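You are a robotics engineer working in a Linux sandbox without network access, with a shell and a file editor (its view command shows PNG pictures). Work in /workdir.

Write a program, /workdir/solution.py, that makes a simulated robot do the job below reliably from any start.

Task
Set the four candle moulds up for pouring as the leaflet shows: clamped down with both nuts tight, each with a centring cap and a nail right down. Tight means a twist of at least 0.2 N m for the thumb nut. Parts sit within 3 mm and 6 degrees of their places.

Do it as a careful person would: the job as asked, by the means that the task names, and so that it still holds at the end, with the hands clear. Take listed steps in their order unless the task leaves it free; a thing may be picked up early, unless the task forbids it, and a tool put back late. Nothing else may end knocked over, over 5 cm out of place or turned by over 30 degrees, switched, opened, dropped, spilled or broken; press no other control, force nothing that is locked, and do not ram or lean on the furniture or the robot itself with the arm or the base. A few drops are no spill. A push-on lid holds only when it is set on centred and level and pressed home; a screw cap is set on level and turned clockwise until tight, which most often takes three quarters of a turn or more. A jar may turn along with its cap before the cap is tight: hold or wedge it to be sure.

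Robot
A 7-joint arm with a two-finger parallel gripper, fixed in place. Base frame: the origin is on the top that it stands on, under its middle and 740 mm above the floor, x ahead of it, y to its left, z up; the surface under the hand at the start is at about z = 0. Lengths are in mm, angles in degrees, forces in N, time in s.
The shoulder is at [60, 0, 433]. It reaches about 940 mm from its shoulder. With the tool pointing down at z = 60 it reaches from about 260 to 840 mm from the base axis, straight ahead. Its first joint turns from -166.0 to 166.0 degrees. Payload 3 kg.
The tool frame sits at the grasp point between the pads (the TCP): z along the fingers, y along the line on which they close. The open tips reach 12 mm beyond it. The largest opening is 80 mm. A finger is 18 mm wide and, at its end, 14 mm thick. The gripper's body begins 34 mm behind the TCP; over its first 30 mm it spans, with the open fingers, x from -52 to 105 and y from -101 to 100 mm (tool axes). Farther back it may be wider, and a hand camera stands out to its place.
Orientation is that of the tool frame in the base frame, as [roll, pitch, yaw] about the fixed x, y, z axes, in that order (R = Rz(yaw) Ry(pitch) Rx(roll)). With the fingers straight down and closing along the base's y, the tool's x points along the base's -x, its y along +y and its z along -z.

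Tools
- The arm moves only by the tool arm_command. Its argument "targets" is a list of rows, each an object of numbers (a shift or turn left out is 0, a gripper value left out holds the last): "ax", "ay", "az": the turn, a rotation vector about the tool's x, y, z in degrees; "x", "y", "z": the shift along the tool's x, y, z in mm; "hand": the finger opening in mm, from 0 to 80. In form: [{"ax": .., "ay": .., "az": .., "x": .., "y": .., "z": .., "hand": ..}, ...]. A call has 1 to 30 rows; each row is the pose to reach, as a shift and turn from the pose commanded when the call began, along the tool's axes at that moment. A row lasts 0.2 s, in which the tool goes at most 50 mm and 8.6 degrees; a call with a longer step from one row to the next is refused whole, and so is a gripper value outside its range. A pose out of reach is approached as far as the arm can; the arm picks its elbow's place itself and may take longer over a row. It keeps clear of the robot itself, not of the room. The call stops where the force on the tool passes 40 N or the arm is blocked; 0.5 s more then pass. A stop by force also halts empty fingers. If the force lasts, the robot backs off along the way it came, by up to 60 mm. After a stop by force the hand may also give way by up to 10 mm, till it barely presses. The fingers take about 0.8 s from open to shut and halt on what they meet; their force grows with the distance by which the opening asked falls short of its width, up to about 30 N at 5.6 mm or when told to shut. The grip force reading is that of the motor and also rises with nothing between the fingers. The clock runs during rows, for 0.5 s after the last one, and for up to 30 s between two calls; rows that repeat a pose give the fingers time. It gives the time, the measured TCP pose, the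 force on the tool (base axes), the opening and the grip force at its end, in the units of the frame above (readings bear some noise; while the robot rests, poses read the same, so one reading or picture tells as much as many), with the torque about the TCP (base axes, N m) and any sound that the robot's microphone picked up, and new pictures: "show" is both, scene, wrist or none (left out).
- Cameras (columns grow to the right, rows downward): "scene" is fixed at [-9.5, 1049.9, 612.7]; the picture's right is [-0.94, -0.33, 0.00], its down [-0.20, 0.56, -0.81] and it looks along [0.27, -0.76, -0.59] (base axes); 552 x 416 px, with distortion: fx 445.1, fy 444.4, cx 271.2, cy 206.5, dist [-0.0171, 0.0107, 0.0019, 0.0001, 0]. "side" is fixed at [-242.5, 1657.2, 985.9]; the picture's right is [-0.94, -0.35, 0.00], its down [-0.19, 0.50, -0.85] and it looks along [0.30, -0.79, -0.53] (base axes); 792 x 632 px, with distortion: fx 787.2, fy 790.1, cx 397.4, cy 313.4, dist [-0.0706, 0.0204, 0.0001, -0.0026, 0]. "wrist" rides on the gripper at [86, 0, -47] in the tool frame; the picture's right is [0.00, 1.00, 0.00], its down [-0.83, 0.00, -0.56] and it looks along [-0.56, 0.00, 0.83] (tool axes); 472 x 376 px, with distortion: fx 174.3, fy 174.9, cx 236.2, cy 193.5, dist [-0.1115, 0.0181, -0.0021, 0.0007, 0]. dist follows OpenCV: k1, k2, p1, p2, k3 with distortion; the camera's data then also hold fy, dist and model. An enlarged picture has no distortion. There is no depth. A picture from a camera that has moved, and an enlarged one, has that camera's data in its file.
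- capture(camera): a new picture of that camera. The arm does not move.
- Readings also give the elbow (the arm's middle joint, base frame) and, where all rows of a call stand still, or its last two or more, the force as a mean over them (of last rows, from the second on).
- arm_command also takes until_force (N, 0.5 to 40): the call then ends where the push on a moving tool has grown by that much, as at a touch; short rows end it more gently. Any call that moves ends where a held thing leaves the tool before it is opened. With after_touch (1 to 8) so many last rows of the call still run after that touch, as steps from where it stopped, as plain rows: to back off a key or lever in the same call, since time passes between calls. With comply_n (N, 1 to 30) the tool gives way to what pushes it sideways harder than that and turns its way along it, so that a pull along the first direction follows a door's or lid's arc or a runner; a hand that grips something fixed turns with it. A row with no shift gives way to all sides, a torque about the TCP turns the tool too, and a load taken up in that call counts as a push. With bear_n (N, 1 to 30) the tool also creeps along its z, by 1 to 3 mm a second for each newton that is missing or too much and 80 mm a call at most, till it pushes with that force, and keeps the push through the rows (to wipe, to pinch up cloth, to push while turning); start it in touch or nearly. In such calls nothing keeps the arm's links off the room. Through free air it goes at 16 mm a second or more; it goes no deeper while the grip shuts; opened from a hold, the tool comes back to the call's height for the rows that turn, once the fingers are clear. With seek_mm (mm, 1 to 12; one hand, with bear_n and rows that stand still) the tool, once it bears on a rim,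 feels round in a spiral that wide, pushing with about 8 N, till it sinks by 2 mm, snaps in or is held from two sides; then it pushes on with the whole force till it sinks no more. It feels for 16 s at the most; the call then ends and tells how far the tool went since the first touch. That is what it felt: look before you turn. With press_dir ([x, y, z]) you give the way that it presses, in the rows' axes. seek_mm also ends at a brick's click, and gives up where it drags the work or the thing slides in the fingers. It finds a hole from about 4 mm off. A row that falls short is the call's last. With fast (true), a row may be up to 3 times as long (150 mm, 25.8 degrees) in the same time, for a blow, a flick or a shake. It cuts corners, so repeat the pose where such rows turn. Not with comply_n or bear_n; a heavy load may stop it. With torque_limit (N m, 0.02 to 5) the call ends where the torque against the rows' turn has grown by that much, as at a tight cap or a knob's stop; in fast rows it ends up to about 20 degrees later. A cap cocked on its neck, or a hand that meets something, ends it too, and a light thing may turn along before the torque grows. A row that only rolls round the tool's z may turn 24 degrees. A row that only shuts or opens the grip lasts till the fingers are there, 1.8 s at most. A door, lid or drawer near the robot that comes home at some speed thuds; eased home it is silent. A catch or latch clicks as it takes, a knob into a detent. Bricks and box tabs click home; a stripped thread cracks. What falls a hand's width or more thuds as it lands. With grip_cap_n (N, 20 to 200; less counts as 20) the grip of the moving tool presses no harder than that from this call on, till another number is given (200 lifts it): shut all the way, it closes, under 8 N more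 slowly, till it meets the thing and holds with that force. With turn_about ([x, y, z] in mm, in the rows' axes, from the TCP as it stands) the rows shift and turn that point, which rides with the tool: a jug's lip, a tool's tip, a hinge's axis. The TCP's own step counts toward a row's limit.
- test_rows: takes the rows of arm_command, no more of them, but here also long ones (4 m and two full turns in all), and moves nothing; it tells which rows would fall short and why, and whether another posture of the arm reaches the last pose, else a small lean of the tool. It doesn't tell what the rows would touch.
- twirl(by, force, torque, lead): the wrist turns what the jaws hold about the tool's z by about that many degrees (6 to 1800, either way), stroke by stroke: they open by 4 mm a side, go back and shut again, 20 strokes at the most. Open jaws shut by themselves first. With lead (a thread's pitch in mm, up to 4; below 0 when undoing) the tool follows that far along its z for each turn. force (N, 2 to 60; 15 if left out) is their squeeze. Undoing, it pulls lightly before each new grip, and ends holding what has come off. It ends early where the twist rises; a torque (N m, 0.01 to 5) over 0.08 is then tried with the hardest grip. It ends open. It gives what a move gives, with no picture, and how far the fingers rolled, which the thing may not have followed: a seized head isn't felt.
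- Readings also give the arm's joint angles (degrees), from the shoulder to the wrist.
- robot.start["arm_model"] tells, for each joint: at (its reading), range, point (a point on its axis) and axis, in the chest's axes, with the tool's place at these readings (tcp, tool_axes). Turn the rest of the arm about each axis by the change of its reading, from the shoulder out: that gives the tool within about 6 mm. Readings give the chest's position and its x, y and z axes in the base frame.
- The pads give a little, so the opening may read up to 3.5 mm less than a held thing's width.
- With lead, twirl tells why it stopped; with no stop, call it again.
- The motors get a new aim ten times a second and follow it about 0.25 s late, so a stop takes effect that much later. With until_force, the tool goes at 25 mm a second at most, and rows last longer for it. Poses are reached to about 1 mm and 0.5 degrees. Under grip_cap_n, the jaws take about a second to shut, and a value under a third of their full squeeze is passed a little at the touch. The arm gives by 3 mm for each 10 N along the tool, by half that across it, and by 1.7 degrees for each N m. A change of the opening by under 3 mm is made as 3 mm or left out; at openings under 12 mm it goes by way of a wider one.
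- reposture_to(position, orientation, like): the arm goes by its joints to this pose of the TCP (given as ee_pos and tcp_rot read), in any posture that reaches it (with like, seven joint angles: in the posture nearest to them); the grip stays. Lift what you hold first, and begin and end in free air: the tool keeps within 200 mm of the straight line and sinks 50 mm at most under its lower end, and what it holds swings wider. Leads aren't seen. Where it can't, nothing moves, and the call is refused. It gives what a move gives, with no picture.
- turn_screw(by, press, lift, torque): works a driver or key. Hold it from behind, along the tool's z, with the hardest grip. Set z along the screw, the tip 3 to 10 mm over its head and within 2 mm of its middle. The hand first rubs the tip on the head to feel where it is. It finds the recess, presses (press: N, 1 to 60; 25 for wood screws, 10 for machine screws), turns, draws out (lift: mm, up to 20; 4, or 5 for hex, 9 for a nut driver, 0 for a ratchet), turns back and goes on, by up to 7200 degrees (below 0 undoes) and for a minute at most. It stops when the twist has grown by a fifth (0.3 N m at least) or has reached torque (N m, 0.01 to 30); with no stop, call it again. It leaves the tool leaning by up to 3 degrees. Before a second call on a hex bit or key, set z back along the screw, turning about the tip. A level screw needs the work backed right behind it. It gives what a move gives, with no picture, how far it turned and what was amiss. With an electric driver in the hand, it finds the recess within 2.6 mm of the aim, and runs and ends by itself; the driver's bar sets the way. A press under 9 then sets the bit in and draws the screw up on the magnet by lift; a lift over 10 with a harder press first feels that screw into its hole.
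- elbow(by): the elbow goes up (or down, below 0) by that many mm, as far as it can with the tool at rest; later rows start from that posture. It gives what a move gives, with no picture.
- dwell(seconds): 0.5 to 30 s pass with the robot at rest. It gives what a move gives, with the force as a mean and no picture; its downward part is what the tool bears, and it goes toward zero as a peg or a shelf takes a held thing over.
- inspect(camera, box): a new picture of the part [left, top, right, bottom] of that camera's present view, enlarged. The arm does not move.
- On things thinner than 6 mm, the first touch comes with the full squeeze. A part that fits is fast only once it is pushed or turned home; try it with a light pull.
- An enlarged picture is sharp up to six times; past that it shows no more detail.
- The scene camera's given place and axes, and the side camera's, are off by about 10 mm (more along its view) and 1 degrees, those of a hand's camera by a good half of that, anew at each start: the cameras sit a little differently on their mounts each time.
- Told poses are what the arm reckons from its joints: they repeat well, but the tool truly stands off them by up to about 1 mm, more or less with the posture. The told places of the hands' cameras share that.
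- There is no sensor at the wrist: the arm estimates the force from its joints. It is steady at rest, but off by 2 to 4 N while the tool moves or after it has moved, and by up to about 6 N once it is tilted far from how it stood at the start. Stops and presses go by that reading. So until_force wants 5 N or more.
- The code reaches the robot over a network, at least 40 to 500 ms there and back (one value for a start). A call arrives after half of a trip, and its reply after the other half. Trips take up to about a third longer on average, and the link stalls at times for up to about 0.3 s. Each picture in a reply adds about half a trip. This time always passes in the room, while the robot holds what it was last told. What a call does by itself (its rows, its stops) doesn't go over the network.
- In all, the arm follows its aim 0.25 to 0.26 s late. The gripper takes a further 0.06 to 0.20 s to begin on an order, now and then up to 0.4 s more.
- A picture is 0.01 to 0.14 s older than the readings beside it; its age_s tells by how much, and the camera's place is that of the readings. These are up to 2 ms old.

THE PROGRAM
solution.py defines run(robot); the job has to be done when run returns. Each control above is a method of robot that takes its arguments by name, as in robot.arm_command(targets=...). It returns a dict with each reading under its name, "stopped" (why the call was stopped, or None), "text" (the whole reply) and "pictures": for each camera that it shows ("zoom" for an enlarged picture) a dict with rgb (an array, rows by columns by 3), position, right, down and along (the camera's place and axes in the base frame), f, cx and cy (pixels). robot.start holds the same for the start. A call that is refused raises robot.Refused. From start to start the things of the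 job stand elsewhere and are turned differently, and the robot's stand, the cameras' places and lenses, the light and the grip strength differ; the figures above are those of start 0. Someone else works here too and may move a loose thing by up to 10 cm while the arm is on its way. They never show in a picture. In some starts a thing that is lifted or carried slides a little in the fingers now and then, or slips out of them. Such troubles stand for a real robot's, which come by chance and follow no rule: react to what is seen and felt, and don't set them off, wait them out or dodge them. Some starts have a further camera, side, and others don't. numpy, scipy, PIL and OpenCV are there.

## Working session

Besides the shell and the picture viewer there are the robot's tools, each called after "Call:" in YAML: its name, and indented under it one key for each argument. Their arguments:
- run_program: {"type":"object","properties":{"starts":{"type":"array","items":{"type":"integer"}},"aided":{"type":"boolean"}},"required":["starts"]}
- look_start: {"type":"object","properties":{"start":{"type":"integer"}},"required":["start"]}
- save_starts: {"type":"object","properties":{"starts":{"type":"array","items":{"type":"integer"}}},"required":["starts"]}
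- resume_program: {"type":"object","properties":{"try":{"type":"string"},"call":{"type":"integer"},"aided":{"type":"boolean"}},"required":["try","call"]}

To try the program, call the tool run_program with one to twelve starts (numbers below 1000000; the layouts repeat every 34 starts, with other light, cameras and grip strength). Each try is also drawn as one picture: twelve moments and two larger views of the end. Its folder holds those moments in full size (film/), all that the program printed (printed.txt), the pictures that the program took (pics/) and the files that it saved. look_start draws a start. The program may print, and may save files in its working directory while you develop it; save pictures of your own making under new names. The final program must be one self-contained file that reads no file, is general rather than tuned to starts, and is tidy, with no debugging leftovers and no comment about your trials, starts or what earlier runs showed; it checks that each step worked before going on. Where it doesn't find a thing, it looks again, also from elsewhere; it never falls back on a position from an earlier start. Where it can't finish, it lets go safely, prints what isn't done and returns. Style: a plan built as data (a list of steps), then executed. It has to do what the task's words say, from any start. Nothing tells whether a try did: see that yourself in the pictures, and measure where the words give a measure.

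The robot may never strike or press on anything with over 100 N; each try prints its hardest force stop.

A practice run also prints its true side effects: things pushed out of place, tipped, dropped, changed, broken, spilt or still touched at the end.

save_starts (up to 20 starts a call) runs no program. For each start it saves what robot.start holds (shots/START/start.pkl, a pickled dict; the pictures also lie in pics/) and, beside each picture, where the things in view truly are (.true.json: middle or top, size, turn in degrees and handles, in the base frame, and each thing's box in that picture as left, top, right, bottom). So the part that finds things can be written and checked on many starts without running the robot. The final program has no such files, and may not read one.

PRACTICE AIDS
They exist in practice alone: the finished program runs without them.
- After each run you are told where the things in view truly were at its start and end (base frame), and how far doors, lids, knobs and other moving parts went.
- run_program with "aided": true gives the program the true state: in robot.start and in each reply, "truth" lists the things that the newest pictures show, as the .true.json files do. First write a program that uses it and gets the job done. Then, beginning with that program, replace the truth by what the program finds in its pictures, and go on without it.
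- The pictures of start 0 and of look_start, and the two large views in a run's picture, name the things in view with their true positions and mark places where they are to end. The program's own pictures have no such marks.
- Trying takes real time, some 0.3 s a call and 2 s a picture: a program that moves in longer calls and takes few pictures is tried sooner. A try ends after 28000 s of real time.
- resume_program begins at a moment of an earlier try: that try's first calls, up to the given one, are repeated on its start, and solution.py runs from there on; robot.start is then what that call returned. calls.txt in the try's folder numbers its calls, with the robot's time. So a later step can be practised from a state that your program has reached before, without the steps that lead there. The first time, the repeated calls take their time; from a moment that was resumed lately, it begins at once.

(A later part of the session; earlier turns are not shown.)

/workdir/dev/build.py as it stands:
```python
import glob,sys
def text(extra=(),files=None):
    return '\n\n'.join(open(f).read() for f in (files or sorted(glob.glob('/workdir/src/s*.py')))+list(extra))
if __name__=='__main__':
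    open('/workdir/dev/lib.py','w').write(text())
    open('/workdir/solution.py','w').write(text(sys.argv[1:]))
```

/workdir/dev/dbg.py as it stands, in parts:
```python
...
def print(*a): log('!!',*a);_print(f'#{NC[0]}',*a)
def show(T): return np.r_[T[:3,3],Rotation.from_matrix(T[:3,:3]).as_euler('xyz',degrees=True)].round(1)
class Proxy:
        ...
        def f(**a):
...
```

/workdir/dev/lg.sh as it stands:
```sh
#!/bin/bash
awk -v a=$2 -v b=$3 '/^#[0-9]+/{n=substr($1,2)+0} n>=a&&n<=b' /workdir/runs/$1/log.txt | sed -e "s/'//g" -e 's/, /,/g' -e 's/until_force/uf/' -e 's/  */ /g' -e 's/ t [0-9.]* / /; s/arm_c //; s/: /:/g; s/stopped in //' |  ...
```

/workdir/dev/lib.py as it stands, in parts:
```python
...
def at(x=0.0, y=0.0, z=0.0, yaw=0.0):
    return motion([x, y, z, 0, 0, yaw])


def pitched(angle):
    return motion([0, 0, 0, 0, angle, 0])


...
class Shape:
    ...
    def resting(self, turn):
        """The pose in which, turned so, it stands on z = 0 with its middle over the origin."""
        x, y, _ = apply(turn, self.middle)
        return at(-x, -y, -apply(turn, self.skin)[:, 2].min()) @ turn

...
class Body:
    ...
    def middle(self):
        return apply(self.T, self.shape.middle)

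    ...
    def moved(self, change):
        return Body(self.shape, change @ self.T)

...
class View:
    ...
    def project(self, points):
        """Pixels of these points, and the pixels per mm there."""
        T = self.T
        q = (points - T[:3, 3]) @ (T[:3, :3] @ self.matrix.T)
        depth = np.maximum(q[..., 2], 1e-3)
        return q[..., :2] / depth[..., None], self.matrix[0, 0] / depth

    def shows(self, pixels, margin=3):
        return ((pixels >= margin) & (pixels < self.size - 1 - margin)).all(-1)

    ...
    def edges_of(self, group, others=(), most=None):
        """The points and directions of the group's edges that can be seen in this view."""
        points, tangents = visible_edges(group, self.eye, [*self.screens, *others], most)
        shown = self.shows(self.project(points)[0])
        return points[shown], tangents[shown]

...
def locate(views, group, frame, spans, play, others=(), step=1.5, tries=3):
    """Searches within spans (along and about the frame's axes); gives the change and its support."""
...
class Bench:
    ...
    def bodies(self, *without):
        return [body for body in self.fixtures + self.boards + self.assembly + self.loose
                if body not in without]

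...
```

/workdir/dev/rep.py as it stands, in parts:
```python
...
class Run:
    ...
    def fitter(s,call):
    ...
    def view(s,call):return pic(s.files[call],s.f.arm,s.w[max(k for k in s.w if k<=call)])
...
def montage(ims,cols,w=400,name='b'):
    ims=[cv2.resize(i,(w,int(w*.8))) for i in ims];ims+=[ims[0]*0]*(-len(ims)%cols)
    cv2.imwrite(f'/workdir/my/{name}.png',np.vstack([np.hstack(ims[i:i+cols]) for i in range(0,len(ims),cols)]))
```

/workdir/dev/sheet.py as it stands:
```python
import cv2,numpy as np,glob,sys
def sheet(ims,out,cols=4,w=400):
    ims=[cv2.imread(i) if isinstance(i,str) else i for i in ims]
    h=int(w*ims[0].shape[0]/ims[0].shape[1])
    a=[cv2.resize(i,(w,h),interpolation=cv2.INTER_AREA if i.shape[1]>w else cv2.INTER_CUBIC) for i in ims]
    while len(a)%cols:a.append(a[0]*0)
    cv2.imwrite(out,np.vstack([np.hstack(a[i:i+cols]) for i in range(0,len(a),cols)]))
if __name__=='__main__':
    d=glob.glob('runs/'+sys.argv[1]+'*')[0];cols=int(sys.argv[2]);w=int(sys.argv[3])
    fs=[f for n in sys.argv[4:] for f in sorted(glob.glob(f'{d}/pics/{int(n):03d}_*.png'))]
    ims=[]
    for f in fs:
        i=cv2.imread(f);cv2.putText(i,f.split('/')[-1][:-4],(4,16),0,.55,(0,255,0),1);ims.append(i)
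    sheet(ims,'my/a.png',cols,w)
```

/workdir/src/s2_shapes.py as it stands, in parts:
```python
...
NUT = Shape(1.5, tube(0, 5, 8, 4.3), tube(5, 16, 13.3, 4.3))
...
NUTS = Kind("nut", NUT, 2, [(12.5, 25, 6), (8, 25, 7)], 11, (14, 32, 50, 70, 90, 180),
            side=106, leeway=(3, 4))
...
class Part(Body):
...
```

```bash
cd /workdir && cat dev/off.py; dev/lg.sh 019_start89 280 345 | grep -v "^#.*repos" | head -60; echo; dev/lg.sh 019_start80 285 345 | grep -v "^#.*repos"
```

```text
import sys,pickle,json,time,glob;sys.path.insert(0,'/workdir/dev')
from lib import *
from sheet import sheet
np.set_printoptions(precision=2,suppress=True,linewidth=200)
I=np.eye(4)
def show(T): return np.r_[T[:3,3],Rotation.from_matrix(T[:3,:3]).as_euler('xyz',degrees=True)]
def draw(view,group,others=(),S=2):
    im=cv2.resize(view.rgb[:,:,::-1],None,fx=S,fy=S,interpolation=cv2.INTER_CUBIC)
    if group:
        for u in view.project(view.edges_of(group,others)[0])[0]: cv2.circle(im,tuple(int(v) for v in ((u+.5)*S-.5)*8),8,(0,255,0),-1,cv2.LINE_AA,3)
    return im
class C: error=np.eye(4)
def unpack(d,cam,opening=80):
    M=d['matrix'];T=d['told']
    return View(dict(rgb=d['rgb'],f=M[0,0],fy=M[1,1],cx=M[0,2]+.5,cy=M[1,2]+.5,position=T[:3,3],right=T[:3,0],down=T[:3,1],along=T[:3,2]),cam,[Body(Shape(30,*gripper(opening)),d['hand'])])
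def load(f):
    d=pickle.load(open(f,'rb'));cam=C();cam.error=d['error']
    for k,v in d.items():
        if isinstance(v,list):d[k]=[unpack(x,cam) for x in v]
        elif isinstance(v,dict):d[k]=unpack(v,C() if k=='scene' else cam)
    return d
class Rob:
    class Refused(Exception):pass
    def __init__(s,k):s.start=pickle.load(open(f'/workdir/shots/{k%34}/start.pkl','rb'))
def pic(f,arm,opening=80):
    d=json.load(open(f[:-4]+'.json'));d['rgb']=cv2.imread(f)[:,:,::-1]
    return View(d,arm.camera,[Body(Shape(30,*gripper(opening)),told_pose(d)@inv(arm.mount))])
#280 {to:[3,0,-4,0,-20,0]} [160.4,589.8,150.9] F [-1.2,2.2,-1.5] w 24.6 34.7 [92,35,-8,115,-39,34,-62] 
#281 {to:[37]} [160.8,589.8,150.9] F [-1.2,2.3,-0.8] w 36.5 0.0 [92,35,-8,115,-39,34,-62] [heard:thud]
#282 {to:[0,0,0,0,0,0,0]} [160.7,589.8,150.9] F [-1.2,2.2,-0.8] w 0.0 27.0 [92,35,-8,115,-39,34,-62] 
!! fit nut 2:the nut has left the fingers
#283 {to:[0,0,0,0,0,0,80]} [160.7,589.8,150.8] F [-1.1,2.2,-0.9] w 79.8 0.0 [92,35,-8,115,-39,34,-62] 
 cand nut #293 8 1 4s 0.26 [161 741 8] 4; 0.23 [209 714 12] 1; 0.22 [235 759 7] 3; 0.22 [170 728 7] 0; 0.00 [253 348 80] 0;
 cand nut #293 8 7 23s 0.41 [242 687 13] 67; 0.37 [128 772 30] 69; 0.00 [253 348 80] 0; 0.00 [259 631 -1] 69; 0.00 [135 589 3] 1;
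 cand nut #303 8 1 5s 0.62 [137 588 5] 0; 0.37 [210 709 6] 4; 0.21 [268 515 83] 2; 0.18 [294 455 48] 2; 0.00 [257 351 83] 2;
 grasp squar nut [137. 588. 5.] tilt 0 24 2s (lean 0,[-0.0,-0.0,16.0,-180.0,0.0,-75.0],25,0.0,1.3)
#305 {to:[0,0,0,0,0,0,38]} [137.3,587.9,140.0] F [-1.2,2.3,-0.7] w 38.2 0.2 [90,35,-8,116,9,29,-28] 
 sight #306 0.69 [-2.1 0.4 -0.3 0. -0. 0. ] [135.2 588.2 -3.1 -0.1 -0. -0. ]
#307 {uf:9,to:[-1,2,127,0,0,0]} [135.2,588.4,12.6] F [-0.1,1.6,0.2] w 38.2 0.1 [88,53,-5,108,11,20,-30] 
#308 {to:[0,0,0,0,0,0,0]} [135.3,588.4,12.7] F [0.1,1.9,0.4] w 25.8 34.9 [88,53,-4,108,11,20,-30] 
#309 {to:[0,0,-131,0,0,0]} [135.1,588.5,143.7] F [-1.1,1.6,-0.1] w 25.8 35.0 [91,35,-8,116,9,30,-28] 
 sight_load #310 0.54 [ 1.2 -0.3 -1.9 -0.4 -0.3 0. ] [135.1 589.7 125.8 0.1 -0.3 0. ]
 sight_load #310 0.53 [ 1.1 -0.3 -1.9 -0.4 -0.2 0. ] [135.2 589.7 125.8 0. -0.4 0. ]
 sight_load #312 0.55 [-0.1 0.2 -0.2 -0.1 -0. 0. ] [255.9 350.6 127.6 0. -0. 15.5]
 sight_load #312 0.55 [-0.1 0.2 -0.2 -0.1 -0. 0. ] [255.9 350.6 127.6 0.1 -0. 15.5]
 sight_assembly #312 0.71 [-0.1 -0.8 -0. 0. 0. -0. ] [257.4 260.1 -0. 0. 0. 90.6]
#313 {uf:9,to:[1,0,23,0,0,0]} [257.2,349.3,122.4] F [0.1,1.3,-1.0] w 25.8 35.3 [59,20,1,153,-4,8,-57] 
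 sight_load #314 0.58 [ 0.4 -0. 0.1 0.1 0.1 0. ] [256.5 350.6 104.4 -0. 0. 15.5]
 sight_load #314 0.57 [ 0.4 -0. 0.1 0.1 0. 0. ] [256.5 350.6 104.3 -0. 0. 15.5]
 sight_assembly #314 0.71 [ 0. 0.2 -0.1 0. 0. -0.1] [257.2 260.3 -0.1 0. 0. 90.5]
#315 {uf:9,to:[0,0,13,0,0,0]} [257.1,349.4,109.4] F [-0.2,2.2,-0.3] w 25.8 35.0 [59,23,1,152,-4,6,-57] 
#316 {uf:7,to:[0,0,19,0,0,0]} [256.7,349.1,89.9] F [-0.1,2.5,-0.1] w 25.6 35.0 [59,27,0,151,-4,3,-56] 
#317 {to:[0,0,0,0,0,0,36]} [256.7,349.1,89.9] F [-0.1,2.6,0.3] w 35.7 0.0 [59,27,0,151,-4,3,-56] 
#318 {to:[0,1,-45,0,0,0]} [256.6,349.4,135.1] F [-0.4,2.3,-0.9] w 35.7 0.1 [58,18,2,154,-4,10,-57] 
 let_go #319 0.71 [-0.2 0.2 -5.2 0.4 0. 0. ] [256.2 350.6 70.2 0.4 -0.1 15.5]
 grasp squar nut [256. 351. 78.] tilt 0 24 2s (lean 0,[-0.0,0.0,15.5,180.0,0.0,-75.0],25,0.0,0.1)
#320 {to:[0,0,-5,0,0,0]} [256.8,349.1,139.9] F [-0.2,2.5,-0.9] w 35.7 0.1 [58,16,2,154,-4,10,-57] 
#322 {to:[0,0,0,0,0,0,38]} [256.1,350.3,140.0] F [-0.4,2.0,-0.9] w 38.6 0.1 [57,17,3,154,-4,9,-57] 
 sight #323 0.72 [-0.2 -0. 0. -0.1 -0.1 0. ] [256. 350.5 70.3 0.3 -0.1 15.5]
#324 {uf:9,to:[0,0,54,0,0,0]} [256.3,350.6,85.5] F [-1.4,1.8,0.9] w 38.6 0.0 [59,28,0,151,-5,1,-56] 
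#325 {to:[0,0,0,0,0,0,0]} [256.1,350.4,85.5] F [-2.6,0.9,0.4] w 25.6 34.6 [59,28,1,151,-5,1,-56] 
#326 {to:[0,0,-58,0,0,0]} [255.9,350.0,143.4] F [-1.1,2.6,-0.6] w 24.6 35.2 [56,16,3,154,-5,9,-56] 
 sight_load #327 0.53 [-2.4 -0.3 1.9 0.8 -5.1 0. ] [256.7 349. 129.8 5.1 1.9 15.6]
 sight_load #327 0.51 [ 1.7 -0.1 -1.6 0.7 -0.7 0. ] [255. 351.7 126.3 0.9 0.7 15.5]
 sight_load #329 0.53 [ 0. 0.3 -0.5 0.1 -0.1 -0. ] [256.1 350.4 127.8 0. -0. 15.5]
 sight_load #329 0.49 [ 3. 0.4 -4.1 0.1 4.7 -0. ] [255. 352.1 124.5 -4.6 -1.3 15.5]
 sight_assembly #329 0.75 [-0.7 1.9 -0.4 0. 0. 0.4] [256.6 262. -0.4 0. 0. 90.9]
#330 {uf:9,to:[-4,0,23,0,0,0]} [253.9,354.2,118.0] F [-0.8,2.4,-0.2] w 24.6 35.1 [67,21,-6,151,-15,10,-45] 
 sight_load #331 0.51 [ 3.8 0.1 -3.8 -0.1 4.4 0. ] [253.7 354.6 100.5 -4.2 -1.3 15.9]
 sight_load #331 0.53 [ 3.7 0.1 -3.7 -0.1 4.7 0. ] [253.8 354.4 100.5 -4.5 -1.3 15.9]
 sight_assembly #331 0.70 [-0.3 0.4 -0.5 0. 0. -0.2] [255.9 262.2 -0.5 0. 0. 90.7]
#332 {uf:9,to:[4,0,-3,0,-4,0]} [255.9,350.4,121.3] F [-0.6,2.5,-0.9] w 24.6 34.8 [59,20,0,153,-11,6,-51] 
 sight_load #333 0.51 [ 0.3 -0.2 0.2 0.1 -0. 0. ] [254.9 352.3 104. -0. 0. 15.8]
 sight_load #333 0.51 [ 0.4 -0.2 0.2 0. -0.2 0. ] [254.9 352.4 104. 0.2 0. 15.8]
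 sight_assembly #333 0.73 [ 0. 0.1 -0.3 0. 0. 0.1] [256.1 262.4 -0.3 0. 0. 90.9]
#334 {uf:9,to:[0,0,13,0,0,0]} [255.3,350.4,108.7] F [-0.6,2.6,0.0] w 24.6 35.2 [60,23,-1,152,-12,4,-50] 
#335 {uf:7,to:[0,0,19,0,0,0]} [255.8,350.4,88.9] F [-0.2,1.8,-0.9] w 24.6 34.8 [61,27,-2,151,-12,2,-50] 
#336 {to:[0,0,0,0,0,0,35]} [255.8,350.4,88.9] F [-0.2,1.8,-0.4] w 34.4 0.1 [60,27,-2,151,-12,2,-50] 
#337 {to:[1,-1,-45,0,0,0]} [255.5,350.2,133.5] F [-0.1,2.5,-1.0] w 34.4 0.1 [58,18,2,154,-11,8,-51] 
 let_go #338 0.74 [ 0.7 -1. -4.3 -0. 0. -0. ] [255.5 351.4 71.1 -0. 0. 15.9]
 grasp squar nut [255. 351. 79.] tilt 0 24 2s (lean 0,[0.0,0.0,15.5,180.0,0.0,-75.0],25,0.0,0.1)
#339 {to:[0,0,-7,0,0,0]} [255.4,349.7,140.9] F [-0.5,1.5,-0.1] w 34.4 0.0 [57,16,2,154,-11,9,-51] 
#341 {to:[0,0,0,0,0,0,38]} [255.4,351.5,139.6] F [-0.1,1.2,0.1] w 37.6 0.1 [54,17,4,154,-9,10,-53] 
 sight #342 0.75 [ 0.1 -0.1 -0.1 -0.3 -0. 0. ] [255.5 351.3 71. -0.3 0.1 15.9]
#343 {uf:9,to:[0,0,53,0,0,0]} [255.3,350.9,86.8] F [-0.6,1.7,1.0] w 37.6 0.2 [58,28,0,150,-11,2,-51] 
#344 {to:[0,0,0,0,0,0,0]} [255.4,351.0,86.7] F [-0.1,1.7,0.4] w 24.6 34.8 [58,28,0,150,-11,3,-51] 
#345 {to:[0,0,-57,0,0,0]} [255.3,351.1,143.5] F [0.5,1.6,-1.4] w 24.6 35.0 [54,16,5,154,-10,11,-53] 

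#285 {uf:9,to:[-16,0,116,0,0,0]} [213.3,432.7,24.2] F [-0.9,-0.6,0.8] w 37.7 0.0 [72,44,-6,137,-29,-10,-155] 
#286 {to:[0,0,0,0,0,0,0]} [213.3,432.6,24.2] F [-0.7,-0.5,1.0] w 24.7 24.0 [72,44,-6,137,-29,-10,-155] 
#287 {to:[16,0,-118,0,0,0]} [213.4,432.1,143.5] F [-2.4,-1.4,-0.4] w 24.7 24.2 [58,22,7,147,-26,5,-161] 
 DROP 20
#288 {to:[0,0,-5,0,20,0]} [213.6,432.0,148.7] F [-1.9,-2.3,0.5] w 24.7 24.2 [91,29,-24,154,-22,-31,-158] 
#289 {to:[37]} [213.5,432.1,148.4] F [-2.1,-2.2,0.7] w 36.7 0.1 [91,29,-24,154,-22,-31,-158] [heard:thud]
#290 {to:[0,0,0,0,0,0,0]} [213.5,432.1,148.4] F [-2.1,-2.3,0.7] w 0.0 19.1 [91,29,-24,154,-22,-31,-158] 
!! fit nut 2:the nut has left the fingers
#291 {to:[0,0,0,0,0,0,80]} [213.4,432.1,148.3] F [-2.0,-2.3,0.7] w 79.4 0.0 [91,29,-24,154,-22,-31,-158] 
 cand nut #301 8 1 5s 0.21 [295 449 16] 1; 0.21 [258 433 20] 1; 0.14 [264 407 21] 2; 0.00 [241 344 85] 2; 0.00 [233 478 12] 1;
 cand nut #301 8 7 24s 0.00 [241 344 85] 2; 0.00 [204 421 -1] 94; 0.00 [233 478 12] 2; 0.00 [221 420 1] 91; 0.00 [273 405 0] 96;
 cand nut #311 8 1 5s 0.49 [210 708 7] 4; 0.26 [275 464 82] 1; 0.21 [285 438 48] 0; 0.20 [268 495 80] 2; 0.00 [237 342 82] 1;
 cand nut #311 8 7 24s 0.00 [237 342 82] 1; 0.00 [233 477 13] 5; 0.00 [328 616 -5] 72; 0.00 [196 588 4] 76; 0.00 [207 712 4] 45;
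 cand nut #321 8 1 5s 0.32 [213 209 18] 2; 0.28 [201 212 21] 0; 0.25 [205 272 79] 0; 0.22 [197 285 23] 0; 0.18 [137 154 7] 2;
 cand nut #321 8 7 35s 0.36 [209 216 57] 12; 0.31 [196 289 23] 15; 0.31 [206 292 39] 32; 0.29 [211 277 69] 16; 0.22 [207 206 35] 52;
 cand nut #331 8 1 5s 0.20 [376 83 47] 0; 0.00 [234 339 80] 0; 0.00 [320 54 15] 4; 0.00 [193 -73 15] 1; 0.00 [165 128 2] 2;
 cand nut #331 8 7 22s 0.49 [405 53 44] 72; 0.43 [410 26 33] 94; 0.40 [386 52 41] 71; 0.00 [234 339 80] 0; 0.00 [393 111 -8] 66;
 cand nut #337 3 7 3s 0.16 [395 56 69] 85; 0.07 [414 66 32] 66; 0.05 [403 46 43] 51; 0.00 [388 75 14] 15;
 cand nut #343 3 7 3s 0.20 [424 31 44] 87; 0.13 [424 36 23] 89; 0.07 [411 18 39] 66; 0.06 [422 18 17] 10; 0.02 [409 31 31] 87;
```

```bash
cd /workdir && dev/lg.sh 019_start80 660 1010 | grep -v "^#" | cut -c1-170 | head -90
```

```text
 let_go #664 0.73 [-0.3 0.3 -4.7 -0. 0.2 -0. ] [231.9 346.2 70.7 -0.2 0.2 -40. ]
 grasp squar nut [232. 346. 79.] tilt 0 24 2s (lean 0,[0.0,-0.0,15.5,180.0,0.0,-75.0],25,0.0,0.2)
 sight #668 0.74 [-0.1 -0.1 0.1 0. -0. 0. ] [231.9 346.1 70.8 -0.2 0.2 -40. ]
!! fit nut 2:the nut has left the fingers
 cand nut #682 8 1 5s 0.35 [263 149 32] 0; 0.34 [282 221 21] 0; 0.28 [285 234 79] 2; 0.00 [232 350 78] 0; 0.00 [247 170 83] 0;
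 cand nut #682 8 7 31s 0.63 [250 349 46] 33; 0.00 [232 350 78] 0; 0.00 [247 170 83] 0; 0.00 [219 349 25] 6; 0.00 [238 256 73] 10;
 cand nut #688 3 7 3s 0.45 [240 361 51] 75; 0.38 [250 348 45] 67; 0.00 [239 342 62] 31; 0.00 [251 354 62] 72; 0.00 [232 348 70] 31;
 cand nut #698 8 1 5s 0.41 [240 380 5] 3; 0.00 [232 350 78] 1; 0.00 [247 169 82] 1; 0.00 [192 292 20] 1; 0.00 [234 338 71] 3;
 cand nut #698 8 7 28s 0.32 [211 229 86] 18; 0.00 [232 350 78] 1; 0.00 [388 108 6] 65; 0.00 [235 374 24] 18; 0.00 [247 169 82] 1;
 cand nut #708 8 1 5s 0.46 [210 708 6] 4; 0.27 [191 328 32] 0; 0.23 [287 438 48] 1; 0.22 [264 463 80] 1; 0.19 [267 531 84] 1;
 cand nut #708 8 7 23s 0.43 [211 706 11] 44; 0.00 [232 350 78] 0; 0.00 [195 489 7] 95; 0.00 [196 588 5] 76; 0.00 [361 500 3] 91;
 cand nut #716 3 7 3s 0.15 [210 715 10] 45; 0.14 [199 714 19] 92; 0.00 [197 715 2] 90; 0.00 [209 711 -4] 24;
 cand nut #728 8 1 5s 0.22 [379 75 53] 2; 0.15 [203 -21 31] 1; 0.00 [229 343 80] 0; 0.00 [247 170 84] 1; 0.00 [314 53 13] 0;
 cand nut #728 8 7 27s 0.54 [486 71 16] 61; 0.32 [384 62 44] 68; 0.00 [229 343 80] 0; 0.00 [353 26 -2] 82; 0.00 [244 174 79] 29;
 cand nut #736 3 7 3s 0.36 [500 67 14] 90; 0.22 [487 72 15] 58; 0.00 [493 72 2] 69; 0.00 [491 86 -3] 89;
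 cand nut #747 8 1 5s 0.32 [206 232 82] 3; 0.25 [267 308 80] 1; 0.23 [200 287 20] 1; 0.00 [233 350 80] 1; 0.00 [247 170 83] 0;
 cand nut #747 8 7 39s 0.00 [233 350 80] 1; 0.00 [441 439 -5] 80; 0.00 [443 423 7] 88; 0.00 [236 338 60] 11; 0.00 [446 451 -1] 83;
 cand nut #757 8 1 5s 0.25 [206 213 21] 1; 0.20 [270 289 19] 4; 0.00 [233 350 79] 1; 0.00 [209 356 28] 7; 0.00 [193 297 14] 1;
 cand nut #757 8 7 45s 0.52 [218 357 47] 20; 0.46 [194 295 35] 30; 0.26 [487 152 31] 89; 0.00 [233 350 79] 1; 0.00 [441 427 -6] 70;
 cand nut #763 3 7 3s 0.53 [222 345 47] 12; 0.30 [235 369 50] 74; 0.29 [223 367 42] 73; 0.29 [218 356 44] 15; 0.29 [210 362 36] 89;
 cand nut #769 3 7 3s 0.21 [197 290 31] 20; 0.00 [208 293 35] 70; 0.00 [207 293 23] 28;
 cand nut #779 8 1 5s 0.28 [529 388 9] 1; 0.26 [318 679 11] 2; 0.25 [356 754 7] 0; 0.00 [232 350 79] 1; 0.00 [522 264 3] 3;
 cand nut #779 8 7 39s 0.39 [270 702 20] 65; 0.00 [232 350 79] 1; 0.00 [192 408 -11] 92; 0.00 [324 688 -1] 68; 0.00 [235 340 71] 48;
 cand nut #789 8 1 5s 0.29 [516 140 10] 2; 0.25 [ 345 -193 8] 0; 0.24 [499 121 8] 2; 0.22 [500 153 9] 2; 0.20 [ 333 -169 10] 1;
 cand nut #789 8 7 33s 0.46 [245 90 29] 53; 0.40 [490 111 13] 93; 0.00 [229 343 80] 0; 0.00 [ 343 -108 -7] 90; 0.00 [ 422 -106 -8] 92;
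 cand nut #797 3 7 3s 0.09 [230 99 28] 22; 0.05 [237 83 48] 71; 0.04 [241 102 30] 29; 0.00 [244 89 26] 54; 0.00 [225 81 15] 74;
!! LOST nut
!! fit nut 2:no nut was found that the hand can take
!! GAVE UP fit nut 2
== let go #797
== fit cap 1 #798
 grasp squar cap [291. -78. 20.] tilt 0 2 15s (lean 25,[0.6,-1.1,27.2,-180.0,-25.0,120.0],14.5,0.0,3.0)
 sight #801 0.87 [-0.1 0.3 -0. 0.1 -0.2 0.1] [291. -77.5 8.9 0.3 -0. 91.4]
 DROP 0
!! fit cap 1:the cap has left the fingers
 cand cap #817 8 1 9s 0.86 [291 -78 21] 0; 0.42 [205 218 80] 0; 0.20 [ 327 -185 14] 2; 0.20 [ 284 -184 12] 1; 0.00 [197 78 22] 0;
 grasp squar cap [291. -78. 21.] tilt 0 2 15s (lean 25,[0.6,-1.1,27.2,180.0,-25.0,120.0],14.5,0.0,3.0)
 sight #820 0.87 [ 0.3 0.3 -0.1 0.1 -0.2 -0. ] [290.8 -77.7 9.2 0.3 0. 90.6]
 sight_load #824 0.68 [ 0. -0.1 -0.3 -0.1 0.2 -0.1] [290.6 -77.5 128.1 0.3 0.2 90.7]
 sight_load #826 0.65 [-0.2 -0.3 0.1 -0. -0.1 -0.1] [206. 215.9 127.6 -0.3 0. 94.8]
 sight_assembly #826 0.76 [ 3.5 0.3 0. 0. 0. -0.2] [239.6 259.5 0. 0. 0. 94.7]
 sight_load #828 0.65 [-0.4 0.4 -0.3 0.3 -0. -0.2] [205.8 219.9 95.9 0. -0.2 94.6]
 sight_assembly #828 0.61 [ 0.1 -0. -0.3 0. 0. 0.4] [239.4 259.8 -0.3 0. 0. 95.1]
 let_go #833 0.84 [ 0.2 0.1 -0.2 -0.1 0.2 0.3] [206. 219.7 71. 0.2 0.1 95.4]
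== fit cap 2 #833
 grasp squar cap [196. -80. 20.] tilt 0 2 6s (lean 45,[0.6,-2.0,27.1,180.0,-45.0,105.0],14.5,0.0,5.7)
 sight #836 0.83 [ 0.3 0. -0. -0.1 -0.1 -0.4] [196.5 -79.9 8.9 0.1 -0. 91.3]
 DROP 35
!! fit cap 2:the cap has left the fingers
 cand cap #854 8 1 9s 0.81 [191 -74 21] 0; 0.21 [ 292 -242 15] 2; 0.18 [ 290 -202 13] 1; 0.18 [ 321 -253 10] 2; 0.00 [277 223 80] 0;
 grasp squar cap [192. 84. 20.] tilt 0 2 6s None
 grasp squar cap [192. 84. 20.] tilt 0 48 6s None
 grasp rough cap [192. 84. 20.] tilt 0 48 1s None
 grasp squar cap [191. -74. 21.] tilt 0 2 6s (lean 55,[-0.6,-2.4,26.7,180.0,-55.0,75.0],14.5,0.0,6.6)
 sight #857 0.87 [ 0.1 0.1 -0. 0.1 -0.2 -0.2] [190.7 -74.2 9.2 0.2 -0. 104.9]
 sight_load #861 0.80 [ 0.4 -0.4 0. 0.1 0. 0.3] [190.6 -74.7 128.2 0.2 0. 105.1]
 sight_load #863 0.90 [ 0. 0.1 -0. -0. -0.1 0.3] [279.9 225.5 127.9 0.2 -0. 95.6]
 sight_assembly #863 0.83 [-0.4 0.3 0.1 0. 0. -0.2] [239.2 259.5 0.1 0. 0. 94.9]
 sight_load #865 0.90 [-0. 0.1 -0.2 -0. 0. 0.3] [279.3 225.1 96. -0.1 0.3 95.5]
 sight_assembly #865 0.79 [-0.1 0.1 0.1 0. 0. -0.1] [239.2 259.5 0.1 0. 0. 94.8]
 let_go #870 0.90 [-0.2 0.1 -0.2 0. 0. -0.8] [279. 225.9 71. 0. -0. 94. ]
== fit cap 3 #870
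 grasp squar cap [192. 84. 20.] tilt 0 2 6s None
 grasp squar cap [192. 84. 20.] tilt 0 48 6s None
 grasp rough cap [192. 84. 20.] tilt 0 48 1s None
 grasp squar cap [194. 2. 21.] tilt 0 2 6s (lean 25,[-0.0,-1.3,27.2,-180.0,25.0,-90.0],14.5,0.0,8.4)
 sight #875 0.83 [-0.1 0.2 0. 0.1 -0.3 0.2] [194.3 2.2 9.1 -0.1 0. 91.4]
 sight_load #879 0.81 [-1.3 -0.1 -0.2 -0. -0.7 0.2] [194.5 1.6 128.8 0.8 0.1 91.5]
 sight_load #887 0.76 [ 0.4 -0.3 0.2 0.1 -0.1 -0. ] [198.6 293.5 128.4 0.1 0. 94.7]
 sight_assembly #887 0.71 [ 0.4 -0.7 -0.2 0. 0. 0.2] [239.9 260.1 -0.2 0. 0. 95.1]
 sight_load #889 0.76 [ 0.1 0.2 -0.1 -0.1 0.1 0.1] [199.8 293.9 96.4 -0. -0.1 95.2]
 sight_assembly #889 0.78 [-0.2 -0.3 0. 0. 0. -0.4] [240. 259.6 0. 0. 0. 94.7]
 let_go #894 0.84 [ 0.1 0.3 -0.3 -0.1 -0.1 0.1] [200.2 293.8 70.9 -0.1 0.1 94.8]
== fit nail 1 #894
 grasp squar nail [277. 584. 58.] tilt 0 120 19s (lean 14,[0.2,0.8,89.4,180.0,15.0,75.0],3.7,0.0,3.4)
 sight #898 0.84 [ 0.2 -0.2 -0.1 -0.1 -0.2 0. ] [277.9 584. 8.3 1.1 -0.3 -91.8]
 DROP 0
!! fit nail 1:the nail has left the fingers
 cand nail #914 8 0 1s 0.00 [203 217 61] 0; 0.00 [277 585 54] 0; 0.00 [273 540 59] 1; 0.00 [273 494 58] 0; 0.00 [272 450 58] 0;
 cand nail #914 8 6 42s 0.00 [203 217 61] 0; 0.00 [277 585 54] 0; 0.00 [273 540 59] 1; 0.00 [273 494 58] 0; 0.00 [272 450 58] 0;
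 cand nail #924 8 0 1s 0.00 [203 217 61] 0; 0.00 [273 581 57] 2; 0.00 [275 539 58] 1; 0.00 [274 494 59] 1; 0.00 [272 450 58] 0;
 cand nail #924 8 6 43s 0.14 [343 524 22] 77; 0.00 [203 217 61] 0; 0.00 [273 581 57] 2; 0.00 [275 539 58] 1; 0.00 [274 494 59] 1;
 cand nail #934 8 0 1s 0.00 [205 223 60] 1; 0.00 [273 581 56] 0; 0.00 [272 536 56] 0; 0.00 [275 493 56] 1; 0.00 [272 449 60] 1;
 cand nail #934 8 6 59s 0.38 [266 405 128] 43; 0.10 [316 467 83] 60; 0.00 [205 223 60] 1; 0.00 [273 581 56] 0; 0.00 [272 536 56] 0;
 cand nail #944 8 0 1s 0.00 [203 217 61] 0; 0.00 [273 581 56] 0; 0.00 [272 536 56] 0; 0.00 [270 491 56] 0; 0.00 [269 446 56] 0;
 cand nail #944 8 6 50s 0.57 [273 153 26] 86; 0.31 [477 98 21] 78; 0.19 [460 78 53] 46; 0.00 [203 217 61] 0; 0.00 [273 581 56] 0;
 cand nail #950 3 6 3s 0.30 [272 153 34] 79; 0.30 [278 149 82] 44;
 cand nail #960 8 0 1s 0.00 [203 217 61] 0; 0.00 [274 588 57] 0; 0.00 [275 539 59] 1; 0.00 [273 494 59] 0; 0.00 [272 448 59] 1;
 cand nail #960 8 6 82s 0.36 [334 522 41] 60; 0.34 [298 745 39] 42; 0.32 [502 427 35] 62; 0.00 [203 217 61] 0; 0.00 [274 588 57] 0;
 cand nail #970 8 0 1s 0.00 [203 217 61] 0; 0.00 [272 583 62] 0; 0.00 [275 539 58] 1; 0.00 [273 494 59] 0; 0.00 [272 449 58] 1;
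```

```bash
cd /workdir && for r in runs/01[2-8]*; do echo "== $r"; grep -h '^!!' $r/log.txt 2>/dev/null | cut -c1-110 | uniq -c | head -7; done; grep -l thud runs/*/log.txt
```

```text
== runs/012_start0
      1 !! fit mould 1: the mould stopped 10 mm above its seat
      1 !! fit mould 3: the mould stopped 7 mm above its seat
      1 !! fit clamp plate: the clamp plate isn't where it was
      1 !! fit nut 1: the nut stopped 10 mm above its seat
      6 !! fit cap 4: reposture_to was refused: it found no way there; nothing moved
      1 !! Not done: fit cap 4, fit nail 1, fit nail 2, fit nail 3, fit nail 4, press nail 1 home, press nail 2 home, 
== runs/012_start1
      1 !! fit mould 2: the mould stopped 10 mm above its seat
      1 !! fit mould 4: the mould stopped 7 mm above its seat
      1 !! fit clamp plate: the clamp plate isn't where it was
      6 !! fit nut 1: the fingers met something on the way to the nut
      1 !! Not done: fit nut 1, fit nut 2, run nut 2 down, run nut 1 down, tighten nut 1, tighten nut 2, tighten nut 1
== runs/013_start0
      1 !! Traceback (most recent call last):
== runs/014_start0
      8 !! fit mould 3: the arm has no clear way there
      1 !! Not done: fit mould 3, fit mould 4, make room round the plate, fit clamp plate, fit nut 1, fit nut 2, run n
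== runs/014_start1
      1 !! fit mould 1: the mould isn't where it was
      1 !! fit mould 3: the mould isn't where it was
      1 !! fit nut 2: the hand met something on its way down
      2 !! fit cap 2: the cap sits 3 mm and 0 degrees off
      1 !! fit cap 2: the cap sits 4 mm and 0 degrees off
      4 !! fit cap 2: the cap sits 3 mm and 0 degrees off
      1 !! fit cap 2: the cap sits 4 mm and 0 degrees off
== runs/015_start0
      1 !! The moulds are ready for pouring.
== runs/015_start1
      1 !! run nut 1 down: the nut isn't seen on its stud
      1 !! The moulds are ready for pouring.
== runs/016_start11
      1 !! fit mould 2: the arm fell short: stopped in row 7: the arm was blocked (arm near the robot's body); the com
      5 !! fit mould 2: the arm fell short: the arm was blocked (arm near the robot's body); the commanded pose is now
      2 !! fit mould 2: the hand met something on its way down
      1 !! let go: the mould isn't seen where it was let go
      1 !! Not done: fit mould 2, fit mould 3, fit mould 4, check the moulds, make room round the plate, fit clamp pla
== runs/016_start12
      1 !! find the parts: the cooling plate isn't where it seemed to be
      1 !! fit mould 1: the mould isn't where it was
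      1 !! fit cap 4: the arm fell short: None
      3 !! fit nail 2: the arm can't get there
      1 !! fit nail 2: the arm has no clear way there
      1 !! fit nail 3: the arm can't get there
      2 !! fit nail 3: the fingers didn't close on the nail
== runs/016_start17
      1 !! fit mould 2: the mould has left the fingers
      1 !! fit mould 2: the arm fell short: stopped in row 5: the arm was blocked (arm near the robot's body); the com
      6 !! fit mould 2: the hand was stopped on its way up
      1 !! let go: the mould isn't seen where it was let go
      1 !! Not done: fit mould 2, fit mould 3, fit mould 4, check the moulds, make room round the plate, fit clamp pla
== runs/016_start2
      8 !! find the parts: the arm has no clear way there
      1 !! Not done: find the parts, fit mould 1, fit mould 2, fit mould 3, fit mould 4, check the moulds, make room r
== runs/016_start3
      8 !! find the parts: the cooling plate isn't where it seemed to be
      1 !! Not done: find the parts, fit mould 1, fit mould 2, fit mould 3, fit mould 4, check the moulds, make room r
== runs/016_start6
      1 !! The moulds are ready for pouring.
== runs/017_start11
== runs/018_start36
      1 !! fit mould 2: the fingers didn't close on the mould
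      1 !! fit mould 2: the mould isn't where it was
      1 !! fit mould 2: the mould stopped 9 mm above its seat
      1 !! The moulds are ready for pouring.
== runs/018_start37
      1 !! fit mould 1: the mould isn't where it was
      1 !! The moulds are ready for pouring.
== runs/018_start45
      1 !! fit mould 1: the mould has left the fingers
      5 !! fit mould 1: the hand met something on its way down
      1 !! fit mould 1: the mould has left the fingers
      1 !! fit mould 1: the mould stopped 11 mm above its seat
      1 !! Not done: fit mould 1, fit mould 2, fit mould 3, fit mould 4, check the moulds, make room round the plate, 
== runs/018_start46
      1 !! fit nut 1: the fingers didn't close on the nut
      1 !! fit nut 1: the nut isn't where it was
      1 !! fit nut 2: the nut has left the fingers
      7 !! fit nut 2: no nut was found that the hand can take
      1 !! Not done: fit nut 2, run nut 2 down, run nut 1 down, tighten nut 1, tighten nut 2, tighten nut 1, tighten n
== runs/018_start51
      1 !! run nut 2 down: the cooling plate isn't where it was
      4 !! check the set-up: nail 4 isn't seen in its place
      1 !! The moulds are ready for pouring.
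== runs/018_start55
      1 !! fit cap 3: the hand met something on its way down
      7 !! fit cap 3: the arm fell short: None
      1 !! Not done: fit cap 3, fit cap 4, fit nail 1, fit nail 2, fit nail 3, fit nail 4, press nail 1 home, press na
runs/018_start45/log.txt
runs/019_start80/log.txt
runs/019_start89/log.txt
```

```bash
cd /workdir && export OMP_NUM_THREADS=1 OPENBLAS_NUM_THREADS=1 && python3 dev/build.py && cat > dev/a1.py <<'E'
from rep import *
r=Run('019_start89');f=r.fitter(303);b=f.bench
ims=[]
up=Part(NUTS,at(135.2,588.2,-3.1));dn=Part(NUTS,at(135.2,588.2,0)@NUT.resting(pitched(180)))
for c in [c for c in r.files if 284<=c<=306]:
    v=r.view(c);p,s=v.project(up.middle[None])
    if v.shows(p,10)[0]:
        out=[]
        for q in (up,dn):
            ch,sh=locate([v],[q],at(*q.middle),[3,3,0,0,0,0],[2,2,.3,0,0,0],b.bodies());out.append('%.2f %s'%(sh,q.moved(ch).middle))
        print(c,s,out,len(v.edges_of([dn],b.bodies())[0]))
        x,y=p[0].astype(int);h=int(30*s[0]);im=cv2.copyMakeBorder(v.rgb[:,:,::-1],h,h,h,h,0)[y:y+2*h,x:x+2*h];ims.append(im)
montage(ims,4,260)
print([ (show(x.T)) for x in b.boards])
E
python3 dev/a1.py
```

```text
285 [1.5] ['0.68 [134.21 588.99   4.94]', '0.70 [134.67 589.18   8.02]'] 112
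286 [1.69] ['0.72 [134.32 589.04   4.93]', '0.69 [134.87 589.22   8.06]'] 157
287 [1.47] ['0.64 [134.08 589.01   4.93]', '0.73 [134.59 589.21   8.02]'] 113
288 [1.65] ['0.72 [134.34 589.1    4.95]', '0.73 [134.88 589.27   8.05]'] 157
291 [1.3] ['0.64 [135.82 588.52   4.95]', '0.65 [135.06 588.92   8.05]'] 156
293 [1.33] ['0.63 [135.85 588.58   4.92]', '0.66 [135.07 588.99   8.04]'] 156
303 [1.04] ['0.61 [137.18 588.05   4.89]', '0.65 [135.46 589.     7.98]'] 153
306 [5.19] ['0.69 [135.17 588.38   4.67]', '0.65 [134.87 589.1    8.03]'] 153
[array([324.  , 532.82,   0.  ,   0.  ,   0.  , -88.7 ]), array([287.74,  -6.68,   0.  ,   0.  ,   0.  ,  89.93])]
```

View /workdir/my/b.png

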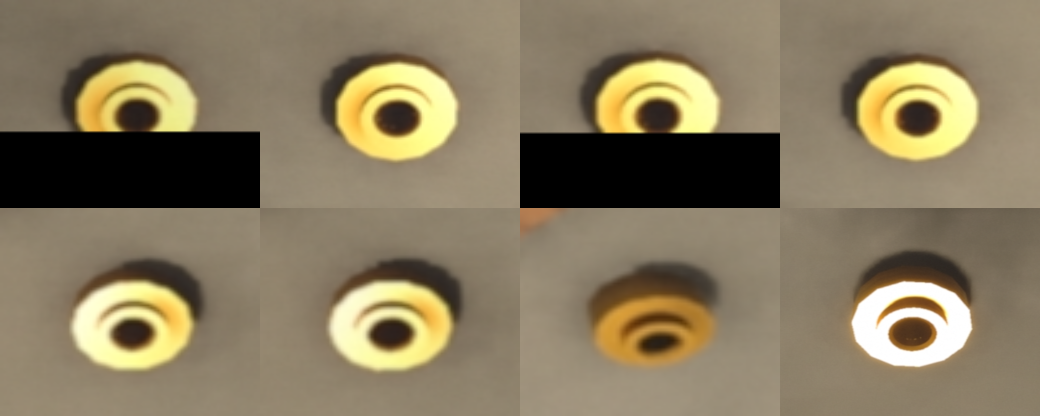

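```bash
cd /workdir && grep -n "didn't close" runs/019_start*/log.txt | head; for r in 80 89; do grep -n -B9 "didn't close on the mould" runs/019_start$r/log.txt | head -24 | cut -c1-200; done
```

```text
runs/019_start80/log.txt:153:!! fit mould 4: the fingers didn't close on the mould
runs/019_start80/log.txt:162:!! fit mould 4: the fingers didn't close on the mould
runs/019_start80/log.txt:171:!! fit mould 4: the fingers didn't close on the mould
runs/019_start80/log.txt:180:!! fit mould 4: the fingers didn't close on the mould
runs/019_start80/log.txt:188:!! fit mould 4: the fingers didn't close on the mould
runs/019_start80/log.txt:197:!! fit mould 4: the fingers didn't close on the mould
144-== fit mould 4 #164
145-   grasp squar mould [333.  85.  35.] tilt 89 24 4s ('lean 34', [-2.5, -0.0, 44.2, 180.0, -55.0, 0.0], 51.5, 0.0, '5.9')
146-#165 arm_c {'to': [-18, 0, -39, 0, 0, 0]} t 353.0 [203.3, 289.0, 142.4] F [1.4, 0.2, 1.1] w 61.9 0.1 [42, 15, 20, 152, -9, 39, -174]   
147-#166 repos {'dq': 0} t 355.3 [341.1, 91.8, 153.8] F [-0.6, 1.1, -1.5] w 61.9 0.2 [25, 14, -3, 150, -8, 50, -185]   
148-#167 arm_c {'to': [0, 0, 0, 0, 0, 0, 64]} t 357.2 [341.5, 90.4, 154.9] F [-0.3, 1.0, -1.5] w 65.0 0.0 [24, 14, -3, 150, -8, 51, -185]   
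149-   sight #168 0.86 [ 0.3  0.5 -0.  -0.2  0.3 -0.1] [ 305.    67.5   35.   174.6   89.9 -152.5]
150-#169 arm_c {'until_force': 9, 'to': [68, 0, 95, 0, 0, 0]} t 363.1 [342.0, 91.2, 37.5] F [0.8, 0.8, -0.7] w 65.0 0.0 [25, 36, -3, 143, -8, 36, -184]   
151-#170 arm_c {'to': [0, 0, 0, 0, 0, 0, 0]} t 365.1 [342.1, 91.2, 37.7] F [1.1, 0.7, -0.7] w 44.9 21.5 [25, 36, -3, 143, -8, 36, -184]   
152-#171 arm_c {'to': [0, 0, 0, 0, 0, 0, 64]} t 366.4 [342.1, 91.2, 37.7] F [0.9, 0.8, -0.8] w 64.8 0.0 [25, 36, -3, 143, -8, 36, -184]   
153:!! fit mould 4: the fingers didn't close on the mould
154-   grasp squar mould [334.  86.  35.] tilt 90 24 4s ('lean 45', [-2.1, 0.0, 44.1, -180.0, 45.0, 180.0], 51.5, 0.0, '6.8')
155-#172 arm_c {'to': [-68, 0, -96, 0, 0, 0]} t 371.8 [341.9, 91.1, 154.7] F [0.6, 0.4, -1.4] w 64.8 0.0 [23, 14, -2, 150, -8, 51, -185]   
156-#173 repos {'dq': 2} t 375.4 [341.5, 91.7, 189.7] F [-0.6, 1.5, -1.2] w 64.8 0.2 [25, 10, -3, 148, -7, 62, -95]   
157-#174 repos {'dq': 1} t 378.4 [341.9, 91.9, 142.8] F [0.2, 1.8, -2.1] w 64.8 0.1 [34, 22, -11, 142, -4, 61, -7]   
158-   sight #175 0.85 [-0.8 -0.2 -0.   0.1 -0.2  0.2] [304.3  67.1  34.8   3.4  89.9  36.5]
159-#176 arm_c {'until_force': 9, 'to': [-74, 0, 75, 0, 0, 0]} t 383.8 [341.3, 90.7, 37.4] F [0.2, 1.0, -1.7] w 64.8 0.0 [32, 40, -8, 136, -2, 49, -8]   
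160-#177 arm_c {'to': [0, 0, 0, 0, 0, 0, 0]} t 385.8 [341.6, 91.1, 37.5] F [0.1, 1.8, -1.4] w 45.1 22.0 [32, 40, -8, 136, -2, 48, -8]   
161-#178 arm_c {'to': [0, 0, 0, 0, 0, 0, 64]} t 387.1 [341.6, 91.1, 37.5] F [0.3, 1.3, -1.8] w 64.1 0.0 [32, 40, -8, 136, -2, 48, -8]   
162:!! fit mould 4: the fingers didn't close on the mould
163-   grasp squar mould [333.  86.  35.] tilt 89 24 4s ('lean 34', [-2.5, 0.0, 44.2, 180.0, -55.0, -0.0], 51.5, 0.0, '8.4')
164-#179 arm_c {'to': [75, 0, -75, 0, 0, 0]} t 392.8 [341.9, 91.0, 143.1] F [-0.1, 2.5, -1.7] w 64.1 0.0 [33, 22, -10, 143, -5, 60, -7]   
165-#180 repos {'dq': 0} t 396.3 [340.2, 91.6, 189.2] F [0.3, 1.7, -1.1] w 64.1 0.0 [21, 10, 1, 148, -8, 62, -95]   
166-#181 repos {'dq': 1} t 399.2 [340.7, 90.7, 154.2] F [0.6, -1.2, -2.3] w 64.1 0.1 [14, 14, 6, 150, -11, 51, -183]   
167-   sight #182 0.88 [-0.  -0.2 -0.2 -0.1  0.2  0.4] [ 304.4   66.7   34.7  170.3   89.8 -156.2]
```

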